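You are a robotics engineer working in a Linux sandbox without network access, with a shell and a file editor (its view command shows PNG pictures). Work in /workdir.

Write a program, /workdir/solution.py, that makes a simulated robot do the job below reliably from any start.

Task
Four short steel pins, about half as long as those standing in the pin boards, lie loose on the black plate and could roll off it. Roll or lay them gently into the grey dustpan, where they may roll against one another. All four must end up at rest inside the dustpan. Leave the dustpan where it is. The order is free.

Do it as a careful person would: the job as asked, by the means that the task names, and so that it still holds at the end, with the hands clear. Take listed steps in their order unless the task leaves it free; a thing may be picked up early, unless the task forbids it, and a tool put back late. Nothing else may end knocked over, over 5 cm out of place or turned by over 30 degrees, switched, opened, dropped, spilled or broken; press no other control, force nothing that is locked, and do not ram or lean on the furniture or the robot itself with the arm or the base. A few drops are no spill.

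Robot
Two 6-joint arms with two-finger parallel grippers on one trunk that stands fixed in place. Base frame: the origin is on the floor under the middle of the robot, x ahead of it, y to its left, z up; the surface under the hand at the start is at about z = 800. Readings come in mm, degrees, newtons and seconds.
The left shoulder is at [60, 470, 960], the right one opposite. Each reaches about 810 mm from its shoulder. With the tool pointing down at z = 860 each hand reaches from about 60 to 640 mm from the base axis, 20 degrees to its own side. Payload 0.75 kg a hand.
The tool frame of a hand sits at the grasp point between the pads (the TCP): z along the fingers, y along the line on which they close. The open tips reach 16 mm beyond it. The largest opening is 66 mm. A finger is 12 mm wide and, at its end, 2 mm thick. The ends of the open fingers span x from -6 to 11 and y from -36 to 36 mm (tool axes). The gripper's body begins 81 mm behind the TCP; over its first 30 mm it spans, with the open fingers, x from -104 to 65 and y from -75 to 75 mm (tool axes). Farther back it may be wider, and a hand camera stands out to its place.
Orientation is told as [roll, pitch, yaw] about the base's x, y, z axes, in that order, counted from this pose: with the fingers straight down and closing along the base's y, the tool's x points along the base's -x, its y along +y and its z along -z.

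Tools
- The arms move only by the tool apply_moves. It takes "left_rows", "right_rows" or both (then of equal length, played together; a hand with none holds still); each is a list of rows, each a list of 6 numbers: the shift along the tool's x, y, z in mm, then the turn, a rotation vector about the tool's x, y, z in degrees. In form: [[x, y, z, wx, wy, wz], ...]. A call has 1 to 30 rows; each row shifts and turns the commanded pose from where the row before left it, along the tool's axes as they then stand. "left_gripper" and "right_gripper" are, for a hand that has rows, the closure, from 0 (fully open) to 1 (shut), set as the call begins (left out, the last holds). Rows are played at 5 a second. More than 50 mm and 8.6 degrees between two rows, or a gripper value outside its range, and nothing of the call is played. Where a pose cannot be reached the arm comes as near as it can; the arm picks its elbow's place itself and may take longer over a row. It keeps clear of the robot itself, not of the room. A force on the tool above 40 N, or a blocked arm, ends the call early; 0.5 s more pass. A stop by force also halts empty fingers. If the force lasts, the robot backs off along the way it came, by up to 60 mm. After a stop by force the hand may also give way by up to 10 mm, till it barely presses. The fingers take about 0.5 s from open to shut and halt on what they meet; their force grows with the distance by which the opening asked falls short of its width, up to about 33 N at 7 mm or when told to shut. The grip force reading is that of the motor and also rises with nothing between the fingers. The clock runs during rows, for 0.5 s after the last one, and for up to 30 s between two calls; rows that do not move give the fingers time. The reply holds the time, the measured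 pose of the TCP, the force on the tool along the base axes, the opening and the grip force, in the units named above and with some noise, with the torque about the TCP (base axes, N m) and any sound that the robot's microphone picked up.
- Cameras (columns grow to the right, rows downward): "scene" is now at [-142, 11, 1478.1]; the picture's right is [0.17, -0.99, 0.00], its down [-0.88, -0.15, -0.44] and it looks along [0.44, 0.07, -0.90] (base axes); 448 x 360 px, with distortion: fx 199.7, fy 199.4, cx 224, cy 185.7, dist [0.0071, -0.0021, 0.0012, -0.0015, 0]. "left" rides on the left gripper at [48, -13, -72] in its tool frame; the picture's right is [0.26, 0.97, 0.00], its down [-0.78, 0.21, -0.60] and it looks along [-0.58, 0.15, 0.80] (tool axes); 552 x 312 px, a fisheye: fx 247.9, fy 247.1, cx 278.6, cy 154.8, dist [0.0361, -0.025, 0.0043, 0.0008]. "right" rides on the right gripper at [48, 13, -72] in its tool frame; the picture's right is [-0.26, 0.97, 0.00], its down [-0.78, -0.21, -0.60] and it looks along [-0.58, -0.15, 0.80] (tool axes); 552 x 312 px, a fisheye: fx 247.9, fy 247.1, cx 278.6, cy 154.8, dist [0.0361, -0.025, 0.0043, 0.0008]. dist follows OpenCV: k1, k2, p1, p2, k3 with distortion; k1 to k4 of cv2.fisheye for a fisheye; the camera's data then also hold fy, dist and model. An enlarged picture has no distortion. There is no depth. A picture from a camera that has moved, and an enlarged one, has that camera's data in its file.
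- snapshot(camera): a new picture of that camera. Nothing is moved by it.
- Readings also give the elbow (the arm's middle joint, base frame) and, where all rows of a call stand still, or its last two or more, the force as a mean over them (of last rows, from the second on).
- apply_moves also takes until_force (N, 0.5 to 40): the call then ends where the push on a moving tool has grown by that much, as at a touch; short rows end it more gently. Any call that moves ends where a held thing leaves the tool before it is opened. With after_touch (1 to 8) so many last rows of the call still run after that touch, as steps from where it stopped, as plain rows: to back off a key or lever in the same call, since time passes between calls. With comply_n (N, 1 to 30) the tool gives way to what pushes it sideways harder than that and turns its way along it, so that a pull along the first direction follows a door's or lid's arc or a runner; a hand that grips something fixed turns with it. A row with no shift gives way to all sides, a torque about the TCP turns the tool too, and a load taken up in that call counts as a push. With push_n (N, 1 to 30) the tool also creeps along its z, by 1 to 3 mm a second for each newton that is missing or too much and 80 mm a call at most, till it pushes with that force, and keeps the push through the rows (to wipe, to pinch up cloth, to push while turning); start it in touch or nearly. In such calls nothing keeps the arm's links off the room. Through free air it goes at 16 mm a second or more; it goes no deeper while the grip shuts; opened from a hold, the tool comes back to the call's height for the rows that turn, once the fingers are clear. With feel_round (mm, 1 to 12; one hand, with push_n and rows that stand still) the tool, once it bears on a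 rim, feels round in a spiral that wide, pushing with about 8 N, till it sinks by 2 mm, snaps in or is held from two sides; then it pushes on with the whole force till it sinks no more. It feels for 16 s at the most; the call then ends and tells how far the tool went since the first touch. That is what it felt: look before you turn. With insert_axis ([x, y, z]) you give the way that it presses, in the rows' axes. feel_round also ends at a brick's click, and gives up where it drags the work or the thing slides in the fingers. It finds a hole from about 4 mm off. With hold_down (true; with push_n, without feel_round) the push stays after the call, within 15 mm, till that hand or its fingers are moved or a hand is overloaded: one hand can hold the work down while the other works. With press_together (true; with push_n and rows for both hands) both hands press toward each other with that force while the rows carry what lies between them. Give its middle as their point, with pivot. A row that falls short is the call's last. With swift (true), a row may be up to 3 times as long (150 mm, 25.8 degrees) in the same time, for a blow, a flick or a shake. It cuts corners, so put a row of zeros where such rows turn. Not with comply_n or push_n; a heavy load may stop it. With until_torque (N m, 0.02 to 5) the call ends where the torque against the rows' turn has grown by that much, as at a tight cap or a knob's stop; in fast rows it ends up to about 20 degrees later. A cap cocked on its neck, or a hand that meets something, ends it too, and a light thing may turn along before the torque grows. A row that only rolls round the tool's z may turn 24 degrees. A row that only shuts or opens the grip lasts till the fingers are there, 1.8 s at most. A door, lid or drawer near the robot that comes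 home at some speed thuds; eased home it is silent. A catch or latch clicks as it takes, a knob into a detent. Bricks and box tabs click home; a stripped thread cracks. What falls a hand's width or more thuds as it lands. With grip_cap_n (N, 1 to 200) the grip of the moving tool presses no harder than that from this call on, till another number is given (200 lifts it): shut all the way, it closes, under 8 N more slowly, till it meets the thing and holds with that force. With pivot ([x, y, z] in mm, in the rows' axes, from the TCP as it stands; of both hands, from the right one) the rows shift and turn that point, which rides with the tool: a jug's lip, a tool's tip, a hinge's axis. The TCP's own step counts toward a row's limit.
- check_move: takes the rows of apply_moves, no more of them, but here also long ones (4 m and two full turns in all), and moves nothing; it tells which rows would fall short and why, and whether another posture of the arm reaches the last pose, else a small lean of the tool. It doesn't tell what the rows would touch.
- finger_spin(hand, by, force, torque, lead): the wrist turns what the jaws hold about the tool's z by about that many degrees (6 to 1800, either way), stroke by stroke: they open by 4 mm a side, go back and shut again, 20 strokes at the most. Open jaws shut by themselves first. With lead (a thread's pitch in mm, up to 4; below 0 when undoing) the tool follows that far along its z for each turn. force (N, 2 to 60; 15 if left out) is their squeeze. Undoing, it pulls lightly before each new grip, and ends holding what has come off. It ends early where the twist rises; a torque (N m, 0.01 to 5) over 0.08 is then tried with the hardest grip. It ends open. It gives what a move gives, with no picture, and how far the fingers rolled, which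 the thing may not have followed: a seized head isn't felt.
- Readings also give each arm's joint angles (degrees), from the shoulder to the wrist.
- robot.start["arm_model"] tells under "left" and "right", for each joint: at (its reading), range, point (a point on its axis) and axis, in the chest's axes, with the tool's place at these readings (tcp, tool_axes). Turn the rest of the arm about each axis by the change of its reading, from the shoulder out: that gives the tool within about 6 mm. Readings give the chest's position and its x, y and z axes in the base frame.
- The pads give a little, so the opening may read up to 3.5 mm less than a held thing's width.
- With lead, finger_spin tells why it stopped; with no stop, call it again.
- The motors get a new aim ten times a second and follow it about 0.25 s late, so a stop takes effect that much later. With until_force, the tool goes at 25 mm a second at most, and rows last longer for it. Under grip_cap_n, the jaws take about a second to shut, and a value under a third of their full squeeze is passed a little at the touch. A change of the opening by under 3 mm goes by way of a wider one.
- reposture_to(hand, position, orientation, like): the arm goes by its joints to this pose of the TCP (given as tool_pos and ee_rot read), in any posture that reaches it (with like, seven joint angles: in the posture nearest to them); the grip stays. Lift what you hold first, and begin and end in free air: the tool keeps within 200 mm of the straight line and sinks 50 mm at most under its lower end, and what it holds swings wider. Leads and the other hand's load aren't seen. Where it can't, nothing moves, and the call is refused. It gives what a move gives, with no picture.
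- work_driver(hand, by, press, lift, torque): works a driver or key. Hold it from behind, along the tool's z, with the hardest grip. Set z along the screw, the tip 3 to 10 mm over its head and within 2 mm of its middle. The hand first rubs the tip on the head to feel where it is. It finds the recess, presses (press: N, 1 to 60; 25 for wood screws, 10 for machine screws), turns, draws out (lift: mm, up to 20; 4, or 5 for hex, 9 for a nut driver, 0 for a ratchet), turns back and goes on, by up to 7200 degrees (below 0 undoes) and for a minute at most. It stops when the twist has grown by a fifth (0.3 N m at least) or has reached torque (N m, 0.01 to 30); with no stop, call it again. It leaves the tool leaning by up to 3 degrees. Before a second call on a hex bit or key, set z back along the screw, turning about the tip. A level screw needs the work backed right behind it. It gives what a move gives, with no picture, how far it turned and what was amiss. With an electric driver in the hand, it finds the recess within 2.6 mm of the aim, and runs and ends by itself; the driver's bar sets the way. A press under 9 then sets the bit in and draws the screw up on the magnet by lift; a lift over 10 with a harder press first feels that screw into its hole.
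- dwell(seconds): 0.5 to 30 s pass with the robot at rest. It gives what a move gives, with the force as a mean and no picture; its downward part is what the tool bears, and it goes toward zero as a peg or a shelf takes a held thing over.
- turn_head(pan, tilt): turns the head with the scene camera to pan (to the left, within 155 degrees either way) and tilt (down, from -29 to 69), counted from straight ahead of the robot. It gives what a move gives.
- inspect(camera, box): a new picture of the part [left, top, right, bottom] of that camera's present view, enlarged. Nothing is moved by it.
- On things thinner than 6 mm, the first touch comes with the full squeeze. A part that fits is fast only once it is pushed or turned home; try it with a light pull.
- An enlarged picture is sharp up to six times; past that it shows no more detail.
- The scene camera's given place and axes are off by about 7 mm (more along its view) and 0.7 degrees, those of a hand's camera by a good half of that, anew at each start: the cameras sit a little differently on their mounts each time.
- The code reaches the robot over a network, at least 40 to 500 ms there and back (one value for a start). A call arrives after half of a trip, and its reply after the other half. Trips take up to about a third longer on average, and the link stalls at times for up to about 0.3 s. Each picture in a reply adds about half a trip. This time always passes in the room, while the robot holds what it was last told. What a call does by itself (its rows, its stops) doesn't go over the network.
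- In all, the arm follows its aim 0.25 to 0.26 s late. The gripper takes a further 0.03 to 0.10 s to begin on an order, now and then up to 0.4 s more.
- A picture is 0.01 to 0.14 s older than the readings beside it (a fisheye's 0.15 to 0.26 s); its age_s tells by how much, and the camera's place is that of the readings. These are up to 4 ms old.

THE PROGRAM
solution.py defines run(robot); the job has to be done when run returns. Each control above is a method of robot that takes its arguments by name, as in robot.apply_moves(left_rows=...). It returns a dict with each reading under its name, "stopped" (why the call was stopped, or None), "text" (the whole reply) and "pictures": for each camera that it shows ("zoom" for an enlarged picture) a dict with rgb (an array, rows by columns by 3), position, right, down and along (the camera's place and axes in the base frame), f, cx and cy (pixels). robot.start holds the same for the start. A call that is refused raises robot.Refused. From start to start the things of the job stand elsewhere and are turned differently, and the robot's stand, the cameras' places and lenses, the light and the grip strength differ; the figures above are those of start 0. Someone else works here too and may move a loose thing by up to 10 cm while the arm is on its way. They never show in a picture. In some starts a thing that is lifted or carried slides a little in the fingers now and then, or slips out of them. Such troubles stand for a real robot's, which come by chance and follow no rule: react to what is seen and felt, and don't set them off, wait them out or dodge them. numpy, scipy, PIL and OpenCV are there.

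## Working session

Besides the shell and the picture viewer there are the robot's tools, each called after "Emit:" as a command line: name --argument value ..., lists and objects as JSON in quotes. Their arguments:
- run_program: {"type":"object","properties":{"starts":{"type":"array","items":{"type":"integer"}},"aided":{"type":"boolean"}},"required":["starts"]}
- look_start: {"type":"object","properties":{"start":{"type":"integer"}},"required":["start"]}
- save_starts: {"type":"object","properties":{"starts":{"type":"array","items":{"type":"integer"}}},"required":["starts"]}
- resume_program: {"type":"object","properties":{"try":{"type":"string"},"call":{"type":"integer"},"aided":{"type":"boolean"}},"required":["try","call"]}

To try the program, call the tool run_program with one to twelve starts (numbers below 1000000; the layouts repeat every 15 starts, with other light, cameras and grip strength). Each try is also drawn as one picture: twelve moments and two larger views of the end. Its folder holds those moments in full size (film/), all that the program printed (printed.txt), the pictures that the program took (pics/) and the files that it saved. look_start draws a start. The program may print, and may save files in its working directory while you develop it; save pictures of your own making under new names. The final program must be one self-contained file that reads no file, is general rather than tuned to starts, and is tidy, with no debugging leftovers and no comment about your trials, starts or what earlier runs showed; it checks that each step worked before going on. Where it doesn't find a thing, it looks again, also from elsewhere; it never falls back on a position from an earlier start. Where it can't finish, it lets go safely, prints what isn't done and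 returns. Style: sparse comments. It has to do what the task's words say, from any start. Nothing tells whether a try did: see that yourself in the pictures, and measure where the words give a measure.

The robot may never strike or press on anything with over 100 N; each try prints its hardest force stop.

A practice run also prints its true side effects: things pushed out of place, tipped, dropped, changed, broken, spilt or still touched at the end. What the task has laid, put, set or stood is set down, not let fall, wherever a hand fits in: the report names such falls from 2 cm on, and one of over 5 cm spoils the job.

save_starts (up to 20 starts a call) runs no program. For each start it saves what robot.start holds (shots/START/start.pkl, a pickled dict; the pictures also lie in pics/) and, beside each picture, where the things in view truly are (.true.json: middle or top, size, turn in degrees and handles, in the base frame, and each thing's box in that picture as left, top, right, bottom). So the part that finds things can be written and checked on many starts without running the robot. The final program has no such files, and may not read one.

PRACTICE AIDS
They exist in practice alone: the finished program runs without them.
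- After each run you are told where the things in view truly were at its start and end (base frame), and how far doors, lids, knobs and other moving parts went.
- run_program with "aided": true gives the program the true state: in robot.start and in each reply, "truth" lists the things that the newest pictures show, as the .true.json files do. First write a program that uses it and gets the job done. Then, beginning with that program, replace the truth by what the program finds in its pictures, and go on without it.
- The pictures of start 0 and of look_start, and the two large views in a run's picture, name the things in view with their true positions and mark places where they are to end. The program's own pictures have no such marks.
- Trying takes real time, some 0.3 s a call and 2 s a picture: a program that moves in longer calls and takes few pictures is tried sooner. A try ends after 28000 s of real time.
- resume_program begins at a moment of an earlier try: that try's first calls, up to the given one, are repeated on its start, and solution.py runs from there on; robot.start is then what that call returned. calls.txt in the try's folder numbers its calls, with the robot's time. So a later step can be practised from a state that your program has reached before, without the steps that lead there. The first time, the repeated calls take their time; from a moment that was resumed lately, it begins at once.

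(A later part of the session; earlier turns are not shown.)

```bash
cd /workdir; cat src/35_*.py src/40_*.py src/50_*.py
```

```text
def plate_grid(z, step):
    xs, ys = (np.arange(*limits, step) for limits in WORK_AREA)
    return np.stack([*np.meshgrid(xs, ys, indexing="ij"), np.full((len(xs), len(ys)), z)], axis=-1)


def top_view(views, grid):
    """How much brighter than the plate these views show the grid's points."""
    levels = [view.at(grid) for view in views]
    return mean_seen(np.array([level - np.nanpercentile(level, 35) for level in levels]), axis=0)


class Chart(View):
    """What a camera sees of steel (0 to 1), laid out on a level grid at the height of a pin's axis."""
    STEP = 1.25

    def __init__(self, position, steel):
        self.position = position
        self.level, self.free = np.nan_to_num(steel).astype(np.float32), np.isfinite(steel).astype(np.uint8)

    def project(self, points):
        rays = points - self.position
        spots = self.position + rays * (PLATE_Z + PIN_R - self.position[2]) / rays[..., 2:]
        return (spots[..., :2] - np.min(WORK_AREA, axis=1))[..., ::-1] / self.STEP

    def without(self, pins):
        """The chart with these pins painted over."""
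        chart = Chart(self.position, np.where(self.free, self.level, np.nan))
        ring = heading(np.arange(0, 360, 30))[:, [2, 0, 1]] * PIN_R + PIN_R * UP
        for pin in pins:
            chart.hide(to_base(pin, np.vstack([ring + [PIN_BUTT, 0, 0], ring + [PIN_TIP, 0, 0]])), 0)
        return Chart(self.position, np.where(self.free, chart.level * chart.free, np.nan))


def match_turned(image, step, radius, weights, yaws):
    """Correlate an image with the template weights(u, v, yaw); the best score and its yaw."""
    span = np.arange(-(radius // step), radius // step + 1) * step
    x, y = np.meshgrid(span, span, indexing="ij")
    image = np.nan_to_num(image).astype(np.float32)
    best, best_yaw = np.full(image.shape, -np.inf, np.float32), np.zeros(image.shape)
    for yaw in yaws:
        c, s, _ = heading(yaw)
        kernel = weights(c * x + s * y, c * y - s * x, yaw).astype(np.float32)
        score = cv2.filter2D(image, -1, kernel / np.abs(kernel).sum(), borderType=cv2.BORDER_CONSTANT)
        best_yaw[score > best] = yaw
        best = np.maximum(best, score)
    return best, best_yaw


def pan_guesses(views):
    """The likeliest rough poses of the dustpan."""
    def template(u, v, yaw):
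        eye = to_local([*np.mean(WORK_AREA, axis=1), yaw], views[0].position)
        shade = pan_shade(eye, np.dstack([u, v, 0 * u]))
        bright = np.isin(shade, (-1, 2)).astype(np.uint8)
        inner, outer = cv2.erode(bright, np.ones((7, 7))), cv2.dilate(bright, np.ones((7, 7)))
        return np.select([inner > 0, bright > 0, outer > 0], [0.3, 1, -1], 0)

    grid = plate_grid(PLATE_Z, 6)
    bright = np.clip((top_view(views, grid) - 0.4) / 0.5, 0, 1) - 0.5
    score, yaws = match_turned(bright, 6, 260, template, range(0, 360, 6))
    for _ in range(3):
        at = np.unravel_index(score.argmax(), score.shape)
        score[np.linalg.norm(grid - grid[at], axis=-1) < 60] = -np.inf
        yield np.array([*grid[at][:2], wrap(yaws[at])])


def pin_template(u, v, _):
    body = (np.abs(u) < 74) & (np.abs(v) < 8)
    flanks = (np.abs(u) < 74) & (np.abs(v) > 11) & (np.abs(v) < 17)
    ends = (np.abs(u) > 84) & (np.abs(u) < 100) & (np.abs(v) < 11)
    return 1.0 * body - 1.0 * flanks - 0.7 * ends


def pin_probes():
    """Rows of place along a pin, offset across it, reach of the end's rim, and weight (+ on the pin)."""
    rows = [(s, t, 0, w) for s in np.linspace(PIN_BUTT + 8, PIN_SHOULDER - 3, 21)
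            for t, w in ((0, 1), (5, 1), (8.5, 1), (12.5, -1.5), (15, -1))]
    rows += [(PIN_BUTT + d, t, 4, np.sign(d) * 2) for d in (-9, -6, -3, 3, 6) for t in (0, 4)]
    rows += [(PIN_SHOULDER + d, 8.5, 7, -np.sign(d) * 2) for d in (-5, -2, 2, 5, 8, 11)]
    rows += [(PIN_TIP + d, t, 5, -np.sign(d) * 2) for d in (-10, -6, -3, 3, 6) for t in (0, 3)]
    return np.array(sorted({(s, sign * t, rim, w) for s, t, rim, w in rows for sign in (1, -1)}))


PIN_PROBES = pin_probes()


def pin_points(eye, centres, axes):
    """The probes of pins with these centres and axes, laid out square to the view from eye."""
    s, t, rim, _ = PIN_PROBES.T
    along = ((centres - eye) * axes).sum(axis=1, keepdims=True)
    normal = np.cross(axes, centres - eye)
    distance = np.linalg.norm(normal, axis=1, keepdims=True)
    s = s + np.sign(s) * rim * np.abs(along + s) / distance
    return centres[:, None] + s[..., None] * axes[:, None] + t[:, None] * (normal / distance)[:, None]


def lying(poses, height=PIN_R):
    poses = np.atleast_2d(poses)
    return np.c_[poses[:, :2], np.full(len(poses), PLATE_Z + height)], heading(poses[:, 2])


def climb(score, start, steps, first):
    """Maximise score (of many rows at once) on ever finer grids; the first has these counts a side."""
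    best, steps = np.array(start, float), np.array(steps, float)
    for counts in (first, *[[2] * len(first)] * 3):
        rows = best + steps * np.array(list(itertools.product(*(range(-n, n + 1) for n in counts))))
        best = rows[np.argmax(score(rows) - 2e-4 * np.abs((rows - start) / steps).sum(axis=1))]
        steps = steps / 2
    return best


def fit_pin(view, pose, counts, height=PIN_R):
    """Fit a lying pin near pose in a view of steel. Returns its pose, its score (up to 1) and the share in sight."""
    frame = turn([0, 0, pose[2]]).T
    weights = PIN_PROBES[:, 3] / np.abs(PIN_PROBES[:, 3]).sum()

    def rate(moves):
        steel = view.at(pin_points(view.position, *lying(pose + moves @ frame, height)))
        seen = np.isfinite(steel) @ np.abs(weights)
        return np.nan_to_num(2 * steel - 1) @ weights / (seen + 0.1), seen

    move = climb(lambda moves: rate(moves)[0], np.zeros(3), (4, 3, 2), counts)
    return pose + move @ frame, *np.ravel(rate(move[None]))


def steel_on_plate(brightness):
    return np.clip((brightness - 0.2) / 0.35, 0, 1)


def pin_ends(pose, height=PIN_R):
    return to_base(pose, [[PIN_BUTT + 5, 0, height], [PIN_TIP - 5, 0, height]])


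def box(low, high):
    return np.array(list(itertools.product(*zip(low, high))), float)


def chart_plate(views, pan):
    """A chart of the plate, without the dustpan and the large bright things that border on the plate."""
    chart = Chart(views[0].position, steel_on_plate(top_view(views, plate_grid(PLATE_Z + PIN_R, Chart.STEP))))
    chart.hide(to_base(pan, np.vstack([face for face, _ in PAN_FACES])), 1)
    chart.hide(to_base(pan, np.vstack([box(end - HANDLE_R, end + HANDLE_R) for end in HANDLE])), 1)
    _, labels, stats, _ = cv2.connectedComponentsWithStats((chart.level > 0.4) * chart.free)
    large = stats[:, 2:4].max(axis=1) * Chart.STEP > 360
    large[labels[[0, -1]]] = True
    large[0] = False
    chart.level[large[labels]] = 0
    return chart


def pins_on_plate(chart, least_seen):
    """The poses of the pins in a chart. Each one found is masked, so that those that touch it stand out."""
    grid = plate_grid(PLATE_Z + PIN_R, 2.5)
    found = []
    for _ in range(8):
        rest = chart.without(found)
        match, yaws = match_turned(rest.at(grid) - 0.5, 2.5, 102, pin_template, range(0, 180, 4))
        at = np.unravel_index(match.argmax(), match.shape)
        if match[at] < 0.15:
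            break
        fits = [fit_pin(rest, np.array([*grid[at][:2], yaws[at] + flip]), (5, 1, 1)) for flip in (0, 180)]
        found.append(max(fits, key=lambda fit: fit[1])[0])
    fits = [fit_pin(chart.without(found[:i] + found[i + 1:]), pose, (2, 1, 1)) for i, pose in enumerate(found)]
    return [pose for pose, score, seen in sorted(fits, key=lambda fit: -fit[1]) if score > 0.64 and seen > least_seen]


def overlap(pin, other):
    gaps = segment_distance(line(*pin_ends(pin), 10), *pin_ends(other))
    return gaps.min() < PIN_R or np.median(gaps) < 19


def distinct(pins):
    kept = []
    for pin in pins:
        if not any(overlap(pin, other) for other in kept):
            kept.append(pin)
    return kept


def pins_in_pan(now, empty, least_score):
    """The pins on the dustpan's floor and lip. Against its empty look, each is a highlight between dark rims."""
    along, across = np.meshgrid(np.arange(-200, 201, 8.0), np.arange(-160, 161.0), indexing="ij")
    eye, height = to_local(now.pan, now.view.position), PAN_FLOOR + PIN_R + 4
    candidates = []
    for yaw in range(0, 180, 3):
        points = np.dstack([along, across, 0 * along]) @ turn([0, 0, yaw]).T + [25, 0, height]
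        beyond = points + (points - eye) * height / (eye[2] - height)
        inside = (points[..., 0] > PAN_BACK + 6) & (beyond[..., 0] < PAN_LIP) & (np.abs(points[..., 1]) < PAN_HALF - 12)
        after, before = (sight.view.at(to_base(sight.pan, points)) for sight in (now, empty))
        after -= np.nanmedian(after - before)
        # The dustpan's own edges may show a little shifted.
        change = after - np.clip(after, minimum_filter1d(before, 9), maximum_filter1d(before, 9))
        change = gaussian_filter1d(np.nan_to_num(change), 0.7, axis=0)
        slope = np.gradient(change, axis=1)
        rims = np.minimum(maximum_filter1d(slope, 11, origin=5), maximum_filter1d(-slope, 11, origin=-5))
        bright = np.clip(1 + maximum_filter1d(change, 7) / 0.4, 0, 1)
        shine = np.tanh(np.maximum(rims - 0.012, 0) / 0.04) * bright * inside
        score = gaussian_filter1d(uniform_filter1d(shine, 19, axis=0, mode="constant"), 3.5)
        for at in zip(*np.nonzero((score == maximum_filter(score, (9, 11))) & (score > least_score))):
            candidates.append((score[at], np.array([*to_base(now.pan, points[at])[:2], now.pan[2] + yaw])))
    return distinct(pin for _, pin in sorted(candidates, key=lambda candidate: -candidate[0]))


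def refind_pin(view, pose, height):
    """A pin's pose in a close view, or None if it does not lie near pose."""
    around = [(s, t, PIN_R) for s in range(-80, 121, 10) for t in range(-90, 91, 6)]
    levels = view.at(to_base(pose, around))
    if np.isfinite(levels).sum() < 20:
        return None
    view.level = steel_on_plate(view.level - np.nanpercentile(levels, 30))
    found, score, seen = fit_pin(view, pose, (26, 6, 3), height)
    along, across, _ = np.abs(to_local(pose, to_base(found, [0, 0, 0])))
    return found if seen > 0.3 and score > 0.35 and along < 38 and across < 22 else None


# Cross sections of a finger: z, its x range, and its inner and outer face beyond the opening.
FINGER = np.array([[16, -2.3, 7.7, 0, 1.6], [-37, -23, 18, 6, 25.6], [-51, -28, 28, 6, 26], [-76, -21, 21, 6, 26]])
BODY_CORNERS = np.array([*itertools.product((-20, 20), (-75, -40, 40, 75), (-76,)),
                         *itertools.product((66,), (-24, 0, 24), (-70, -92)),
                         *itertools.product((-104,), (-21, 21), (-95,))], float)


def finger_corners(opening, side, sections=FINGER):
    return np.array([(x, side * (opening / 2 + y), s[0]) for s in sections for x in s[1:3] for y in s[3:5]])


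def finger_sections(zs):
    return np.array([[np.interp(-z, -FINGER[:, 0], column) for column in FINGER.T] for z in zs])


def finger_outline(eye, opening):
    """Points on the silhouette of both fingertips as seen from eye, and their inner neighbours."""
    points, beside = [], []
    for side in (1, -1):
        corners = finger_corners(opening, side, finger_sections([TIP_Z, -20]))
        ahead = unit(corners.mean(axis=0) - eye)
        flat = ((corners - eye) / ((corners - eye) @ ahead)[:, None])[:, :2]
        ring = cv2.convexHull(flat.astype(np.float32), returnPoints=False).ravel()
        for a, b in zip(corners[ring], corners[np.roll(ring, 1)]):
            if max(a[2], b[2]) > 0:
                run = line(a, b, 1.0)
                aside = unit(np.cross(a - eye, b - eye))
                points.append(run)
                beside.append(run + aside * np.sign((corners.mean(axis=0) - a) @ aside))
    return np.vstack(points), np.vstack(beside)


@lru_cache
def hand_points(opening):
    """Points on the fingers and on the hand's body, in the tool frame."""
    sections = finger_sections(np.r_[TIP_Z, 13, np.arange(10, -76, -6)])
    fingers = [(x, side * (opening / 2 + y), z) for z, x0, x1, *ys in sections
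               for x in (x0, (x0 + x1) / 2, x1) for y in ys for side in (1, -1)]
    rail = itertools.product((-20, 0, 20), range(-75, 76, 10), (-76,))
    top = itertools.product((-35, 35), range(-75, 76, 10), (-97,))
    camera = itertools.product((44, 55, 66), (-24, -12, 0, 12, 24), (-70, -92))
    spare = itertools.product((-104, -82, -60), (-21, -7, 7, 21), (-95, -118, -140))
    return np.array(fingers), np.array([*rail, *top, *camera, *spare], float)


def tool_axes(pose):
    return Rotation.from_euler("ZXY", pose[..., 3:] * [1, 1, -1], degrees=True).as_matrix() @ DOWN_POSE


def on_tool(pose, points):
    return points @ tool_axes(pose).T + pose[:3]


def shifted(pose, shift):
    return pose + np.r_[shift, 0, 0, 0]


def backed_off(pose, distance):
    """The pose drawn back from a pin, square to it and along the fingers."""
    return shifted(pose, distance * turn([0, 0, pose[3]]) @ turn([pose[4], 0, 0]) @ UP)


def withdrawn(pose, rise):
    """The pose drawn straight back along the fingers till it is that much higher."""
    fingers = tool_axes(pose)[:, 2]
    return shifted(pose, fingers * rise / fingers[2])


def moved_with(pose, old, new):
    """Where a pin's or a hand's pose goes when it moves along with a thing from old to new."""
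    x, y, _ = to_base(new, to_local(old, [*pose[:2], 0]))
    moved = np.r_[x, y, pose[2:]]
    moved[2 if len(pose) == 3 else 3] += wrap(new[2] - old[2])
    return moved


def between(a, b, step):
    n = int(np.ceil(max(np.linalg.norm(b[:3] - a[:3]) / step, np.linalg.norm(b[3:] - a[3:]) / 6, 1)))
    return np.linspace(a, b, n + 1)[1:]


SLACK = np.array([0.0, 1, 0, 0, 0, 0])  # each joint's sense of motion in which it keeps up with its command


class Arm:
    """One arm. Its poses are true ones: the readings, corrected by what its camera has seen."""

    def __init__(self, robot, hand):
        self.robot, self.hand = robot, hand
        start, model = robot.start, robot.start["arm_model"][hand]
        chest, origin = np.array(start["chest axes"]), np.array(start["chest position"])
        self.used = np.linalg.norm(model["axis"], axis=1) > 0.5
        self.zero = np.array(model["at"])[self.used]
        self.joint_points = np.array(model["point"])[self.used] @ chest + origin
        self.joint_axes = unit(np.array(model["axis"])[self.used] @ chest)
        self.zero_tcp = np.array(model["tcp"]) @ chest + origin
        self.zero_axes = Rotation.from_matrix((np.array(model["tool_axes"]) @ chest).T).as_matrix()
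        self.shoulder = self.joint_points[1]
        self.rest = np.array([190.0, 430 * SIDE[hand], 1060, 0, 0, 0])
        camera = View(start["pictures"][hand])
        self.mount = (camera.position - self.zero_tcp) @ self.zero_axes
        self.mount_axes = self.zero_axes.T @ camera.axes
        self.mount_error, self.origin = np.zeros(3), np.zeros(3)
        self.joint_error, self.sense = np.zeros(6), np.zeros(6)
        self.read(start)
        self.command = self.forward(self.joints)[:2]
        self.aim, self.offset, self.pressing = self.pose, np.zeros(6), False

    def read(self, reply):
        angles = Rotation.from_euler("xyz", reply[f"{self.hand}_ee_rot"], degrees=True)
        joints = np.array(reply[f"{self.hand}_joint angles"])[self.used]
        self.joints = self.solve(reply[f"{self.hand}_tool_pos"], angles.as_matrix() @ DOWN_POSE, joints)
        self.opening, self.force = reply[f"{self.hand}_grip_width"], reply[f"{self.hand}_wrist_force"]

    def forward(self, joints):
        """The TCP, the tool's axes and the Jacobian at these joint angles."""
        spin, shift, axes, points = np.eye(3), np.zeros(3), [], []
        for axis, point, angle in zip(self.joint_axes, self.joint_points, joints - self.zero):
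            axes.append(spin @ axis)
            points.append(spin @ point + shift)
            spin = spin @ turn(axis * angle)
            shift = points[-1] - spin @ point
        tcp = spin @ self.zero_tcp + shift
        return tcp, spin @ self.zero_axes, np.hstack([np.cross(axes, tcp - np.array(points)), axes]).T

    def solve(self, position, axes, joints):
        scale = np.repeat([1, WRIST], 3)
        for _ in range(40):
            tcp, now, jacobian = self.forward(joints)
            error = scale * np.r_[position - tcp, cv2.Rodrigues(axes @ now.T)[0].ravel()]
            if np.linalg.norm(error) < 0.05:
                break
            jacobian *= scale[:, None]
            change = np.linalg.solve(jacobian.T @ jacobian + 50 * np.eye(6), jacobian.T @ error)
            joints = joints + np.degrees(change) * min(1, 0.3 / np.abs(change).max())
        return joints

    def joints_at(self, pose, near):
        return self.solve(pose[:3] - self.origin, tool_axes(pose), near + self.joint_error) - self.joint_error

    def lag(self, joints, sense):
        """How far friction and sag leave the joints behind their command."""
        reach = np.linalg.norm(self.forward(joints)[0][:2] - self.shoulder[:2])
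        friction = np.array([0.15, 0.3 + 0.0014 * reach, 0.35, 0.1, 0.2, 0.15])
        return friction * (sense - SLACK)

    def unwound(self, yaw):
        """The same yaw, counted from the middle of the wrist's range."""
        ahead = -35 * SIDE[self.hand]
        return wrap(yaw - ahead) + ahead

    def stretch(self, poses):
        """The distance from the shoulder to the wrist."""
        return np.linalg.norm(poses[..., :3] - WRIST * tool_axes(poses)[..., 2] - self.shoulder, axis=-1)

    def strain(self, poses):
        """A cost for stretching, leaning, twisting and straightening the wrist; infinite out of reach."""
        fingers = tool_axes(poses)[..., 2]
        wrist = poses[..., :3] - WRIST * fingers - self.shoulder
        stretch = np.linalg.norm(wrist, axis=-1)
        lean = np.arctan2((fingers * heading(bearing(wrist))).sum(axis=-1), -fingers[..., 2])
        bend = np.degrees(np.arcsin(np.minimum(stretch / ARM_LENGTH, 1)) + np.arcsin(wrist[..., 2] / stretch) - lean)
        twist = np.abs(poses[..., 3] - bearing(poses[..., :3] - self.shoulder))
        over = np.maximum(stretch - EASY_STRETCH, 0)
        cost = ((over / 10) ** 2 + (over / 18) ** 4 + (poses[..., 4] / 12) ** 2 + (twist / 70) ** 4
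                + (np.maximum(24 - bend, 0) / 4) ** 2)
        return np.where((stretch < MOST_STRETCH) & (stretch > 190) & (twist < 150) & (bend > 10), cost, np.inf)

    @property
    def pose(self):
        position, axes, _ = self.forward(self.joints + self.joint_error)
        yaw, roll, pitch = Rotation.from_matrix(axes @ DOWN_POSE).as_euler("ZXY", degrees=True)
        return np.array([*position + self.origin, self.unwound(yaw), roll, -pitch])

    @property
    def holding(self):
        return 2 * PIN_R - 3.5 < self.opening < 2 * PIN_R + 1

    def move(self, *targets, step=30, press=False, **settings):
        """Go through these poses, leading each joint by its friction.

        A move makes up for what the last one fell short by, unless that one was to press on something.
        """
        if not self.pressing:
            self.aim = self.pose
            self.offset = self.solve(*self.command, self.joints) - self.joints - self.lag(self.joints, self.sense)
        joints, commands = self.joints_at(self.aim, self.joints), []
        for a, b in zip([self.aim, *targets], targets):
            for pose in between(a, b, step):
                before, joints = joints, self.joints_at(pose, joints)
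                self.sense = np.clip(self.sense + 10 * (joints - before), -1, 1)
                commands.append(self.forward(joints + self.offset + self.lag(joints, self.sense))[:2])
        self.aim, self.pressing = targets[-1], press
        self.play([row for command in commands for row in self.rows_to(*command)] + [[0] * 6], **settings)

    def settle(self, target, tolerance=2.0):
        for _ in range(3):
            if np.linalg.norm(self.pose[:3] - target[:3]) > tolerance:
                self.move(target, step=10)

    def touch_down(self, target, highest):
        """Step down till something stops the hand. Returns how far above the target that is."""
        self.move(shifted(target, highest * UP), step=4, press=True)
        free = max(self.force[2], 5)
        for height in range(highest - 3, -15, -3):
            self.move(shifted(target, height * UP), step=4, press=True)
            if self.pose[2] - self.aim[2] > 6.5 or self.force[2] > free + 5:
                break
        return self.pose[2] - target[2]

    def rows_to(self, position, axes):
        shift, now = position - self.command[0], self.command[1]
        spin = turn_vector(now.T @ axes)
        n = int(max(np.linalg.norm(shift) / 48, np.linalg.norm(spin) / 8.2)) + 1
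        self.command = position, axes
        return [np.r_[shift / n @ now @ turn(spin * i / n), spin / n].tolist() for i in range(n)]

    def play(self, rows, opening=None, **settings):
        if opening is not None:
            settings[f"{self.hand}_gripper"] = float(1 - opening / FULL_OPENING)
        for i in range(0, len(rows), 30):
            reply = self.robot.apply_moves(**{f"{self.hand}_rows": rows[i:i + 30]}, **settings)
            self.read(reply)
            if reply["stopped"] or "out of reach" in reply["text"]:
                self.command, self.sense, self.pressing = self.forward(self.joints)[:2], SLACK, False
                raise Stopped(reply["stopped"] or f"the {self.hand} arm is out of reach")

    def grip(self, opening):
        self.play([[0] * 6] * 3, opening)

    def picture(self):
        return View(self.robot.snapshot(camera=self.hand)["pictures"][self.hand])

    def place_camera(self, view):
        """Give a view of this hand's camera its true place, and mask the fingers in it."""
        pose = self.pose
        view.position = on_tool(pose, self.mount + self.mount_error)
        view.axes = tool_axes(pose) @ self.mount_axes
        sections = finger_sections(np.linspace(TIP_Z, -70, 10))
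        for side, i in itertools.product((1, -1), range(len(sections) - 1)):
            view.hide(on_tool(pose, finger_corners(self.opening, side, sections[i:i + 2])), 4)
        return view

    def look(self):
        return self.place_camera(self.picture())

    def find_mount(self, view):
        """Find where the camera sits from the fingertips, which must show against something bright."""
        def place(error, points):
            return view.pixels((points - self.mount - error) @ self.mount_axes)

        nominal = np.zeros(3)
        points, beside = finger_outline(self.mount, self.opening)
        pixels = place(nominal, points)
        slid = next(slide_outline(view, pixels, unit(place(nominal, beside) - pixels), 24, [0]))
        start = least_squares(lambda x: np.r_[(place(x, points) - slid).ravel() / 15, x / 3], nominal).x
        error, share, _ = fit_outline(view, lambda x: finger_outline(self.mount + x, self.opening), place,
                                      nominal, np.full(3, 3.0), (8, 5, 3, 2), start)
        if share > 0.6:
            self.mount_error = error
        return share > 0.6

    def correct(self, error):
        """Take a seen error of the hand's pose (shift, turn) into the joints' errors."""
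        jacobian = self.forward(self.joints)[2] * np.repeat([np.radians(1), 1], 3)[:, None]
        noise = np.diag(np.square([1.2, 1.2, 0.4, 0.08, 0.08, 0.12]))
        self.joint_error += jacobian.T @ np.linalg.solve(jacobian @ jacobian.T + noise, error)

    def sight_pan(self, view, pan, spread):
        """The dustpan's pose as this hand sees it, or None. It also corrects the hand's pose."""
        before = self.pose[:3]
        fit, share, count = fit_pan(view, pan, np.array(spread), 45, (-5, 0, 5), before)
        if share < 0.75 or count < 35:
            return None
        twist = pan[2] - fit[2] if abs(pan[2] - fit[2]) < 10 else 0
        self.correct([0, 0, *fit[3:], twist])
        centre = self.pose[:3] + turn([0, 0, twist]) @ (to_base(fit, [0, 0, 0]) - before)
        return np.array([*centre[:2], fit[2] + twist])
```

```bash
cd /workdir; cat src/60_*.py
```

```text
# `hold` is the pin in the hand: the hand's pitch, the pin's centre of mass in the tool frame,
# and whether its tip points along the hand's yaw (1) or against it (-1).
# A lay comes down `push` in front of its pose; `spare` is a second pose for when the first is too tight.
Hold = namedtuple("Hold", "pitch centre sign")
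Grasp = namedtuple("Grasp", "cost pose opening hold")
Lay = namedtuple("Lay", "cost pose push spare")
Task = namedtuple("Task", "cost arm pin grasp taker relay")
RELEASE_OPENING, TIP_GAP = 29.0, 3.0
PITCH_COSTS = {pitch: (pitch / 17) ** 2 for pitch in (0, 10, 18, 26, 33)}
RELAY_COST, RETRY_COST = 45.0, 15.0
CLEARANCE = 20.0
MAP_STEP = 3


def options(**choices):
    return SimpleNamespace(**dict(zip(choices, np.array(list(itertools.product(*choices.values())), float).T)))


def cost_of(plan):
    return plan.cost if plan else np.inf


def cheapest(costs, surcharge):
    """The index and sum of the least cost plus surcharge(index), which is never negative."""
    best, least = None, np.inf
    for i in np.argsort(costs):
        if costs[i] >= least:
            break
        total = costs[i] + surcharge(i)
        if total < least:
            best, least = i, total
    return best, least


def shortfall(gap, least, wanted):
    return np.inf if gap < least else (3 * max(wanted - gap, 0) / (wanted - least)) ** 2


def pan_gap(pan, points):
    """The least distance of points from the dustpan's walls, comb and handle."""
    local = to_local(pan, points)
    u, v, z = local[:, 0], np.abs(local[:, 1]), local[:, 2]
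    top = np.interp(u, [PAN_KNEE, PAN_NOSE], [PAN_WALL, 3])
    side = [np.maximum(PAN_BACK - u, u - PAN_LIP), np.abs(v - PAN_HALF + 1.5) - 1.5, z - top]
    back = [np.maximum(PAN_BACK - u, u - PAN_COMB), v - PAN_HALF, z - PAN_WALL]
    walls = np.linalg.norm(np.maximum([side, back], 0), axis=1).min()
    local[:, 2] = np.maximum(z, HANDLE[:, 2].mean())
    return min(walls, segment_distance(local, *HANDLE).min() - HANDLE_R)


def in_pan(pan, pin):
    u, v, _ = to_local(pan, to_base(pin, [0, 0, 0]))
    return PAN_BACK < u < PAN_NOSE and abs(v) < PAN_HALF


def well_inside(pan, pin):
    u, v, _ = to_local(pan, pin_ends(pin)).T
    return PAN_BACK < u.mean() < 66 and u.max() < PAN_NOSE and abs(v.mean()) < 95


def ground(pan, pin):
    return PAN_FLOOR if in_pan(pan, pin) else 0.0


def pins_gap(pan, pins, points):
    spines = (pin_ends(pin, ground(pan, pin) + PIN_R) for pin in pins)
    return min((segment_distance(points, *ends).min() - PIN_R for ends in spines), default=np.inf)


def tip_depth(axes, opening):
    """How far the lowest corner of the fingertips lies below the TCP."""
    ups = axes[..., 2, :]
    return -TIP_Z * ups[..., 2] - np.minimum(*(x * ups[..., 0] for x in FINGER[0, 1:3])) \
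        + (opening / 2 + FINGER[0, 4]) * np.abs(ups[..., 1])


def hold_at(pose, pin, height):
    """The hold on a pin that fingers at this pose have pulled into their middle."""
    centre = (to_base(pin, [0, 0, height]) - pose[:3]) @ tool_axes(pose)
    return Hold(pose[5], centre * [1, 0, 1], np.sign(heading(pose[3]) @ heading(pin[2])))


def held_pin(pose, hold):
    """Points along the axis of the held pin."""
    return on_tool(pose, hold.centre) + np.outer(np.linspace(PIN_BUTT, PIN_TIP, 22) * hold.sign, heading(pose[3]))


def plan_grasp(arm, pan, pin, others, pitch):
    """The best way for this arm to grasp a pin at this pitch, or None."""
    o = options(flip=(0, 180), roll=(0, -10, 10, -20, 20), along=(0, -10, 10, -20, 20),
                near=(11, 6, 2, -2), far=(11, 6, 2, -2))
    opening = 2 * PIN_R + o.near + o.far
    poses = np.c_[np.zeros((len(o.flip), 3)), arm.unwound(pin[2] + o.flip), o.roll, np.full(len(o.flip), pitch)]
    axes = tool_axes(poses)
    floor = ground(pan, pin)
    aim = np.c_[np.full(len(poses), FINGER[0, 1:3].mean()), (o.near - o.far) / 2, np.zeros(len(poses))]
    spots = to_base(pin, np.outer(o.along, [1, 0, 0]) + (floor + PIN_R) * UP) - np.einsum("nij,nj->ni", axes, aim)
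    advance = (PLATE_Z + floor + tip_depth(axes, opening) - spots[:, 2]) / axes[:, 2, 2]
    poses[:, :3] = spots + advance[:, None] * axes[:, :, 2]
    costs = (arm.strain(poses) + PITCH_COSTS[pitch] + (o.along / 7) ** 2 + (opening * o.roll / 210) ** 2
             + ((11 - o.near) / 5) ** 2 + ((11 - o.far) / 5) ** 2)
    costs[opening < 2 * PIN_R + 4] = np.inf

    def surcharge(i):
        fingers, body = (on_tool(poses[i], points) for points in hand_points(opening[i]))
        tips = fingers[fingers[:, 2] < PLATE_Z + floor + PIN_R] * [1, 1, 0] + (PLATE_Z + floor + PIN_R) * UP
        return (shortfall(pan_gap(pan, np.vstack([fingers, body])), 2.5, 10)
                + shortfall(min(body[:, 2].min() - PLATE_Z, pins_gap(pan, [pin, *others], body)), 4, 10)
                + shortfall(pins_gap(pan, others, tips), -5, 5))

    i, cost = cheapest(costs, surcharge)
    return None if i is None else Grasp(cost, poses[i], opening[i], hold_at(poses[i], pin, floor + PIN_R))


def lay_poses(arm, hold, middles, yaws, rolls, floor):
    """Hand poses that bring the held pin's middle down to these places."""
    poses = np.c_[middles, arm.unwound(yaws), rolls, np.full(len(middles), hold.pitch)]
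    axes = tool_axes(poses)
    poses[:, :3] += (floor + PIN_R) * UP - axes @ hold.centre - hold.sign * (PIN_BUTT + PIN_TIP) / 2 * heading(yaws)
    poses[:, 2] = np.maximum(poses[:, 2], PLATE_Z + floor + tip_depth(axes, RELEASE_OPENING) + TIP_GAP)
    return poses


def plan_lay(arm, hold, pan, laid):
    """The best place in the dustpan, in front of the pins there, that leaves room for those to come."""
    to_come = max(PIN_COUNT - len(laid) - 1, 0)
    o = options(u=range(-40, 61, 5), v=(0, -14, 14), flip=(90, -90), skew=(0, -8, 8), roll=range(-24, 25, 6))
    poses = lay_poses(arm, hold, to_base(pan, np.c_[o.u, o.v, 0 * o.u]), pan[2] + o.flip + o.skew, o.roll, PAN_FLOOR)
    entry, behind = o.u, 0 * o.u
    for ends in sorted((to_local(pan, pin_ends(pin)) for pin in laid), key=lambda ends: ends[:, 0].min()):
        reach = ends[:, :1] + (ends[:, 1:2] - o.v) * np.tan(np.radians(o.skew))
        passed = entry > reach.min(axis=0) - LAY_PITCH
        entry, behind = np.where(passed, np.maximum(entry, reach.max(axis=0) + LAY_PITCH), entry), behind + passed
    push = entry - o.u
    entries = poses + np.c_[np.outer(push, heading(pan[2])) + CLEARANCE * UP, np.zeros((len(poses), 3))]
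    costs = (np.maximum(arm.strain(poses), arm.strain(entries))
             + (o.v / 14) ** 2 + (o.skew / 4) ** 2 + (push / 22) ** 2 + (o.u + 40) / 40
             + np.maximum(o.u - LAST_SLOT + LAY_PITCH * to_come, 0) / 12 + (np.maximum(o.u - LAST_SLOT, 0) / 6) ** 2)
    costs[(o.u < PAN_BACK + 38 + 24 * behind) | (o.u + np.abs(o.skew) * 1.5 > 60) | (push > 45)] = np.inf
    fingers, body = hand_points(RELEASE_OPENING)

    def surcharge(i):
        hand = on_tool(poses[i], np.vstack([fingers, body]))
        return (shortfall(pan_gap(pan, hand), 5, 12)
                + shortfall(pins_gap(pan, laid, hand[len(fingers):]), 4, 10))

    i, cost = cheapest(costs, surcharge)
    if i is None:
        return None
    spare = shifted(poses[i], np.clip(LAST_SLOT + 4 - o.u[i], 0, FINGER_ROOM) * heading(pan[2]))
    usable = behind[i] == len(laid) and arm.stretch(spare) < LONG_STRETCH
    return Lay(cost, poses[i], push[i] * heading(pan[2]), spare if usable else None)


def easiest_lay(arm, pan, laid):
    """The best way for this arm to lay a pin that it may hold as it likes, or None."""
    centre = np.array([3, 0, 8])
    lays = [(plan_lay(arm, Hold(pitch, centre, 1), pan, laid), cost) for pitch, cost in PITCH_COSTS.items()]
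    return min((lay._replace(cost=lay.cost + cost) for lay, cost in lays if lay), key=cost_of, default=None)


def plan_set_down(arm, hold, pan, others, area, takers):
    """The best free spot in this area of the plate from which one of the takers can pick the pin up."""
    o = options(x=np.arange(*area[0], 20), y=np.arange(*area[1], 20), yaw=range(-180, 180, 15), roll=(0, -12, 12))
    poses = lay_poses(arm, hold, np.c_[o.x, o.y, np.full(len(o.x), PLATE_Z)], o.yaw, o.roll, 0)
    taking = [taker.strain(np.c_[poses[:, :3], o.yaw + flip, np.outer(np.ones(len(poses)), [roll, pitch])])
              + PITCH_COSTS[pitch] for taker, flip, roll, pitch
              in itertools.product(takers, (0, 180), (0, -10, 10), (10, 26))]
    # A pin that lies along x cannot roll toward the plate's near edge.
    costs = arm.strain(poses) + np.min(taking, axis=0) + 4 * heading(o.yaw)[:, 1] ** 2 + ((o.x - area[0][0]) / 80) ** 2
    costs[clear_height(terrain(pan, others), hold, poses) > poses[:, 2] + CLEARANCE + 1] = np.inf
    points = np.vstack(hand_points(2 * PIN_R + 22))

    def surcharge(i):
        space = np.vstack([on_tool(poses[i], points), held_pin(poses[i], hold)])
        return shortfall(min(pan_gap(pan, space), pins_gap(pan, others, space)), 22, 45)

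    i, cost = cheapest(costs, surcharge)
    return None if i is None else Lay(cost, poses[i], np.zeros(3), None)


def widened(heights, radius):
    width = 2 * round(radius / MAP_STEP) + 1
    return cv2.dilate(heights, cv2.getStructuringElement(cv2.MORPH_ELLIPSE, (width, width)))


def terrain(pan, pins):
    """A map of how high things stand on the plate, each widened by a pin's radius and a margin."""
    grid = plate_grid(PLATE_Z + PIN_R, MAP_STEP)
    local = to_local(pan, grid)
    u, v = local[..., 0], np.abs(local[..., 1])
    walls = np.where((v > PAN_HALF - 4) | (u < PAN_COMB), np.interp(u, [PAN_KNEE, PAN_NOSE], [PAN_WALL, 5]), 5)
    heights = walls * ((u > PAN_BACK - 2) & (u < PAN_LIP) & (v < PAN_HALF + 2))
    heights[(u > HANDLE[1, 0] - HANDLE_R) & (u < HANDLE[0, 0]) & (v < HANDLE_R)] = HANDLE[1, 2] + HANDLE_R
    for pin in pins:
        heights = np.maximum(heights, (segment_distance(grid, *pin_ends(pin)) < PIN_R) * (ground(pan, pin) + 2 * PIN_R))
    return widened(heights, PIN_R + 10)


def clear_height(heights, hold, poses):
    """For each pose, the TCP height at which the hand and its pin pass over the terrain."""
    level = np.array([0, 0, 0, 0, 0, hold.pitch])
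    spine = held_pin(level, hold)[2:-1:2] @ tool_axes(level)
    points = np.vstack([spine, BODY_CORNERS]) @ tool_axes(poses).swapaxes(1, 2)
    points[:, :len(spine), 2] -= PIN_R
    cells = np.round((points[..., :2] + poses[:, None, :2] - np.min(WORK_AREA, axis=1)) / MAP_STEP).astype(int)
    below = heights[tuple(np.clip(cells, 0, np.array(heights.shape) - 1).transpose(2, 0, 1))]
    return PLATE_Z + CLEARANCE + (below - points[..., 2]).max(axis=1)


def cheapest_path(rates, lengths, first, last):
    """The flat indices of the cheapest way through a lattice, whose border is kept out of."""
    rates = np.pad(rates[1:-1, 1:-1, 1:-1], 1, constant_values=np.inf)
    index = np.arange(rates.size).reshape(rates.shape)
    moves = [move for move in itertools.product((-1, 0, 1), repeat=3) if move > (0, 0, 0)]
    ends = np.ravel([np.roll(index, move, (0, 1, 2)) for move in moves])
    starts = np.tile(index.ravel(), len(moves))
    costs = (rates.flat[starts] + rates.flat[ends]) * np.repeat(np.linalg.norm(moves * lengths, axis=1), rates.size)
    _, onward = dijkstra(csr_matrix((costs, (starts, ends))), directed=False, indices=last, return_predecessors=True)
    path = [first]
    while onward[path[-1]] >= 0:
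        path.append(onward[path[-1]])
    return path


def plan_route(arm, hold, start, goal, heights, nearest_x):
    """Poses that carry a pin low over the plate, round what is tall, to just above the goal."""
    ends, steps = np.array([start, goal])[:, [0, 1, 3]], np.array([15, 15, 10])
    x, y, yaw = np.meshgrid(*(np.arange(a, b, step) for a, b, step in
                              zip(ends.min(axis=0) - (150, 180, 50), ends.max(axis=0) + (120, 180, 50), steps)),
                            indexing="ij")
    poses = np.tile([0, 0, PLATE_Z + 50, 0, 0, hold.pitch], (x.size, 1))
    poses[:, [0, 1, 3]] = np.c_[x.ravel(), y.ravel(), yaw.ravel()]
    rolls = np.arange(-24, 25, 8)
    strains = np.array([arm.strain(poses + [0, 0, 0, 0, roll, 0]) for roll in rolls])
    poses[:, 4] = np.where(np.isfinite(strains).any(axis=0), rolls[strains.argmin(axis=0)], goal[4])
    rise = clear_height(widened(heights, 6), hold, poses)
    rise -= rise.min()
    rates = (1 + (rise / 12) ** 2 + (rise / 19) ** 4 + np.minimum(strains.min(axis=0), 2000)
             + (np.maximum(nearest_x - poses[:, 0], 0) / 2) ** 2)
    first, last = (np.linalg.norm((poses[:, [0, 1, 3]] - end) / steps, axis=1).argmin() for end in ends)
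    route = np.vstack([start, poses[cheapest_path(rates.reshape(x.shape), steps * [1, 1, 1.5], first, last)], goal])
    for _ in range(3):
        route[1:-1] = (route[:-2] + 2 * route[1:-1] + route[2:]) / 4
    along = np.r_[0, np.cumsum(np.linalg.norm(np.diff(route[:, [0, 1, 3]], axis=0) * [1, 1, 1.5], axis=1))]
    ramps = 0.7 * np.maximum(np.abs(along - along[:, None]) - 10, 0)
    route[:, 2] = (clear_height(heights, hold, route) - ramps).max(axis=1)
    return route


def plan_task(arms, pan, loose, laid, area, failed):
    """Which pin to take next, with which arm, and whether it goes by way of the plate to another grasp."""
    ease = {arm: cost_of(easiest_lay(arm, pan, laid)) for arm in arms}
    taker = min(arms, key=ease.get)

    def failures(pin):
        return [(task.arm, task.grasp.hold.pitch) for task in failed if overlap(task.pin, pin)]

    def urgency(task):
        """The arm on the handle's side goes first, as the rear places are the nearer ones for it."""
        return len(failures(task.pin)) // 2, task.relay, to_local(pan, task.taker.shoulder)[0], task.cost

    tasks = []
    for pin in loose:
        others = [other for other in loose + laid if other is not pin]
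        ways = []
        for arm, pitch in itertools.product(arms, PITCH_COSTS):
            grasp = plan_grasp(arm, pan, pin, others, pitch)
            if grasp:
                cost = grasp.cost + RETRY_COST * failures(pin).count((arm, pitch))
                ways += [Task(cost, arm, pin, grasp, arm, False),
                         Task(cost + RELAY_COST + ease[taker], arm, pin, grasp, taker, True)]

        def surcharge(i):
            _, arm, _, grasp, _, relay = ways[i]
            return cost_of(plan_set_down(arm, grasp.hold, pan, laid, area, [taker]) if relay
                           else plan_lay(arm, grasp.hold, pan, laid))

        best, cost = cheapest([way.cost for way in ways], surcharge)
        if best is not None:
            tasks.append(ways[best]._replace(cost=cost + np.linalg.norm(pin[:2] - pan[:2]) / 10))
    return min(tasks, key=urgency, default=None)
```

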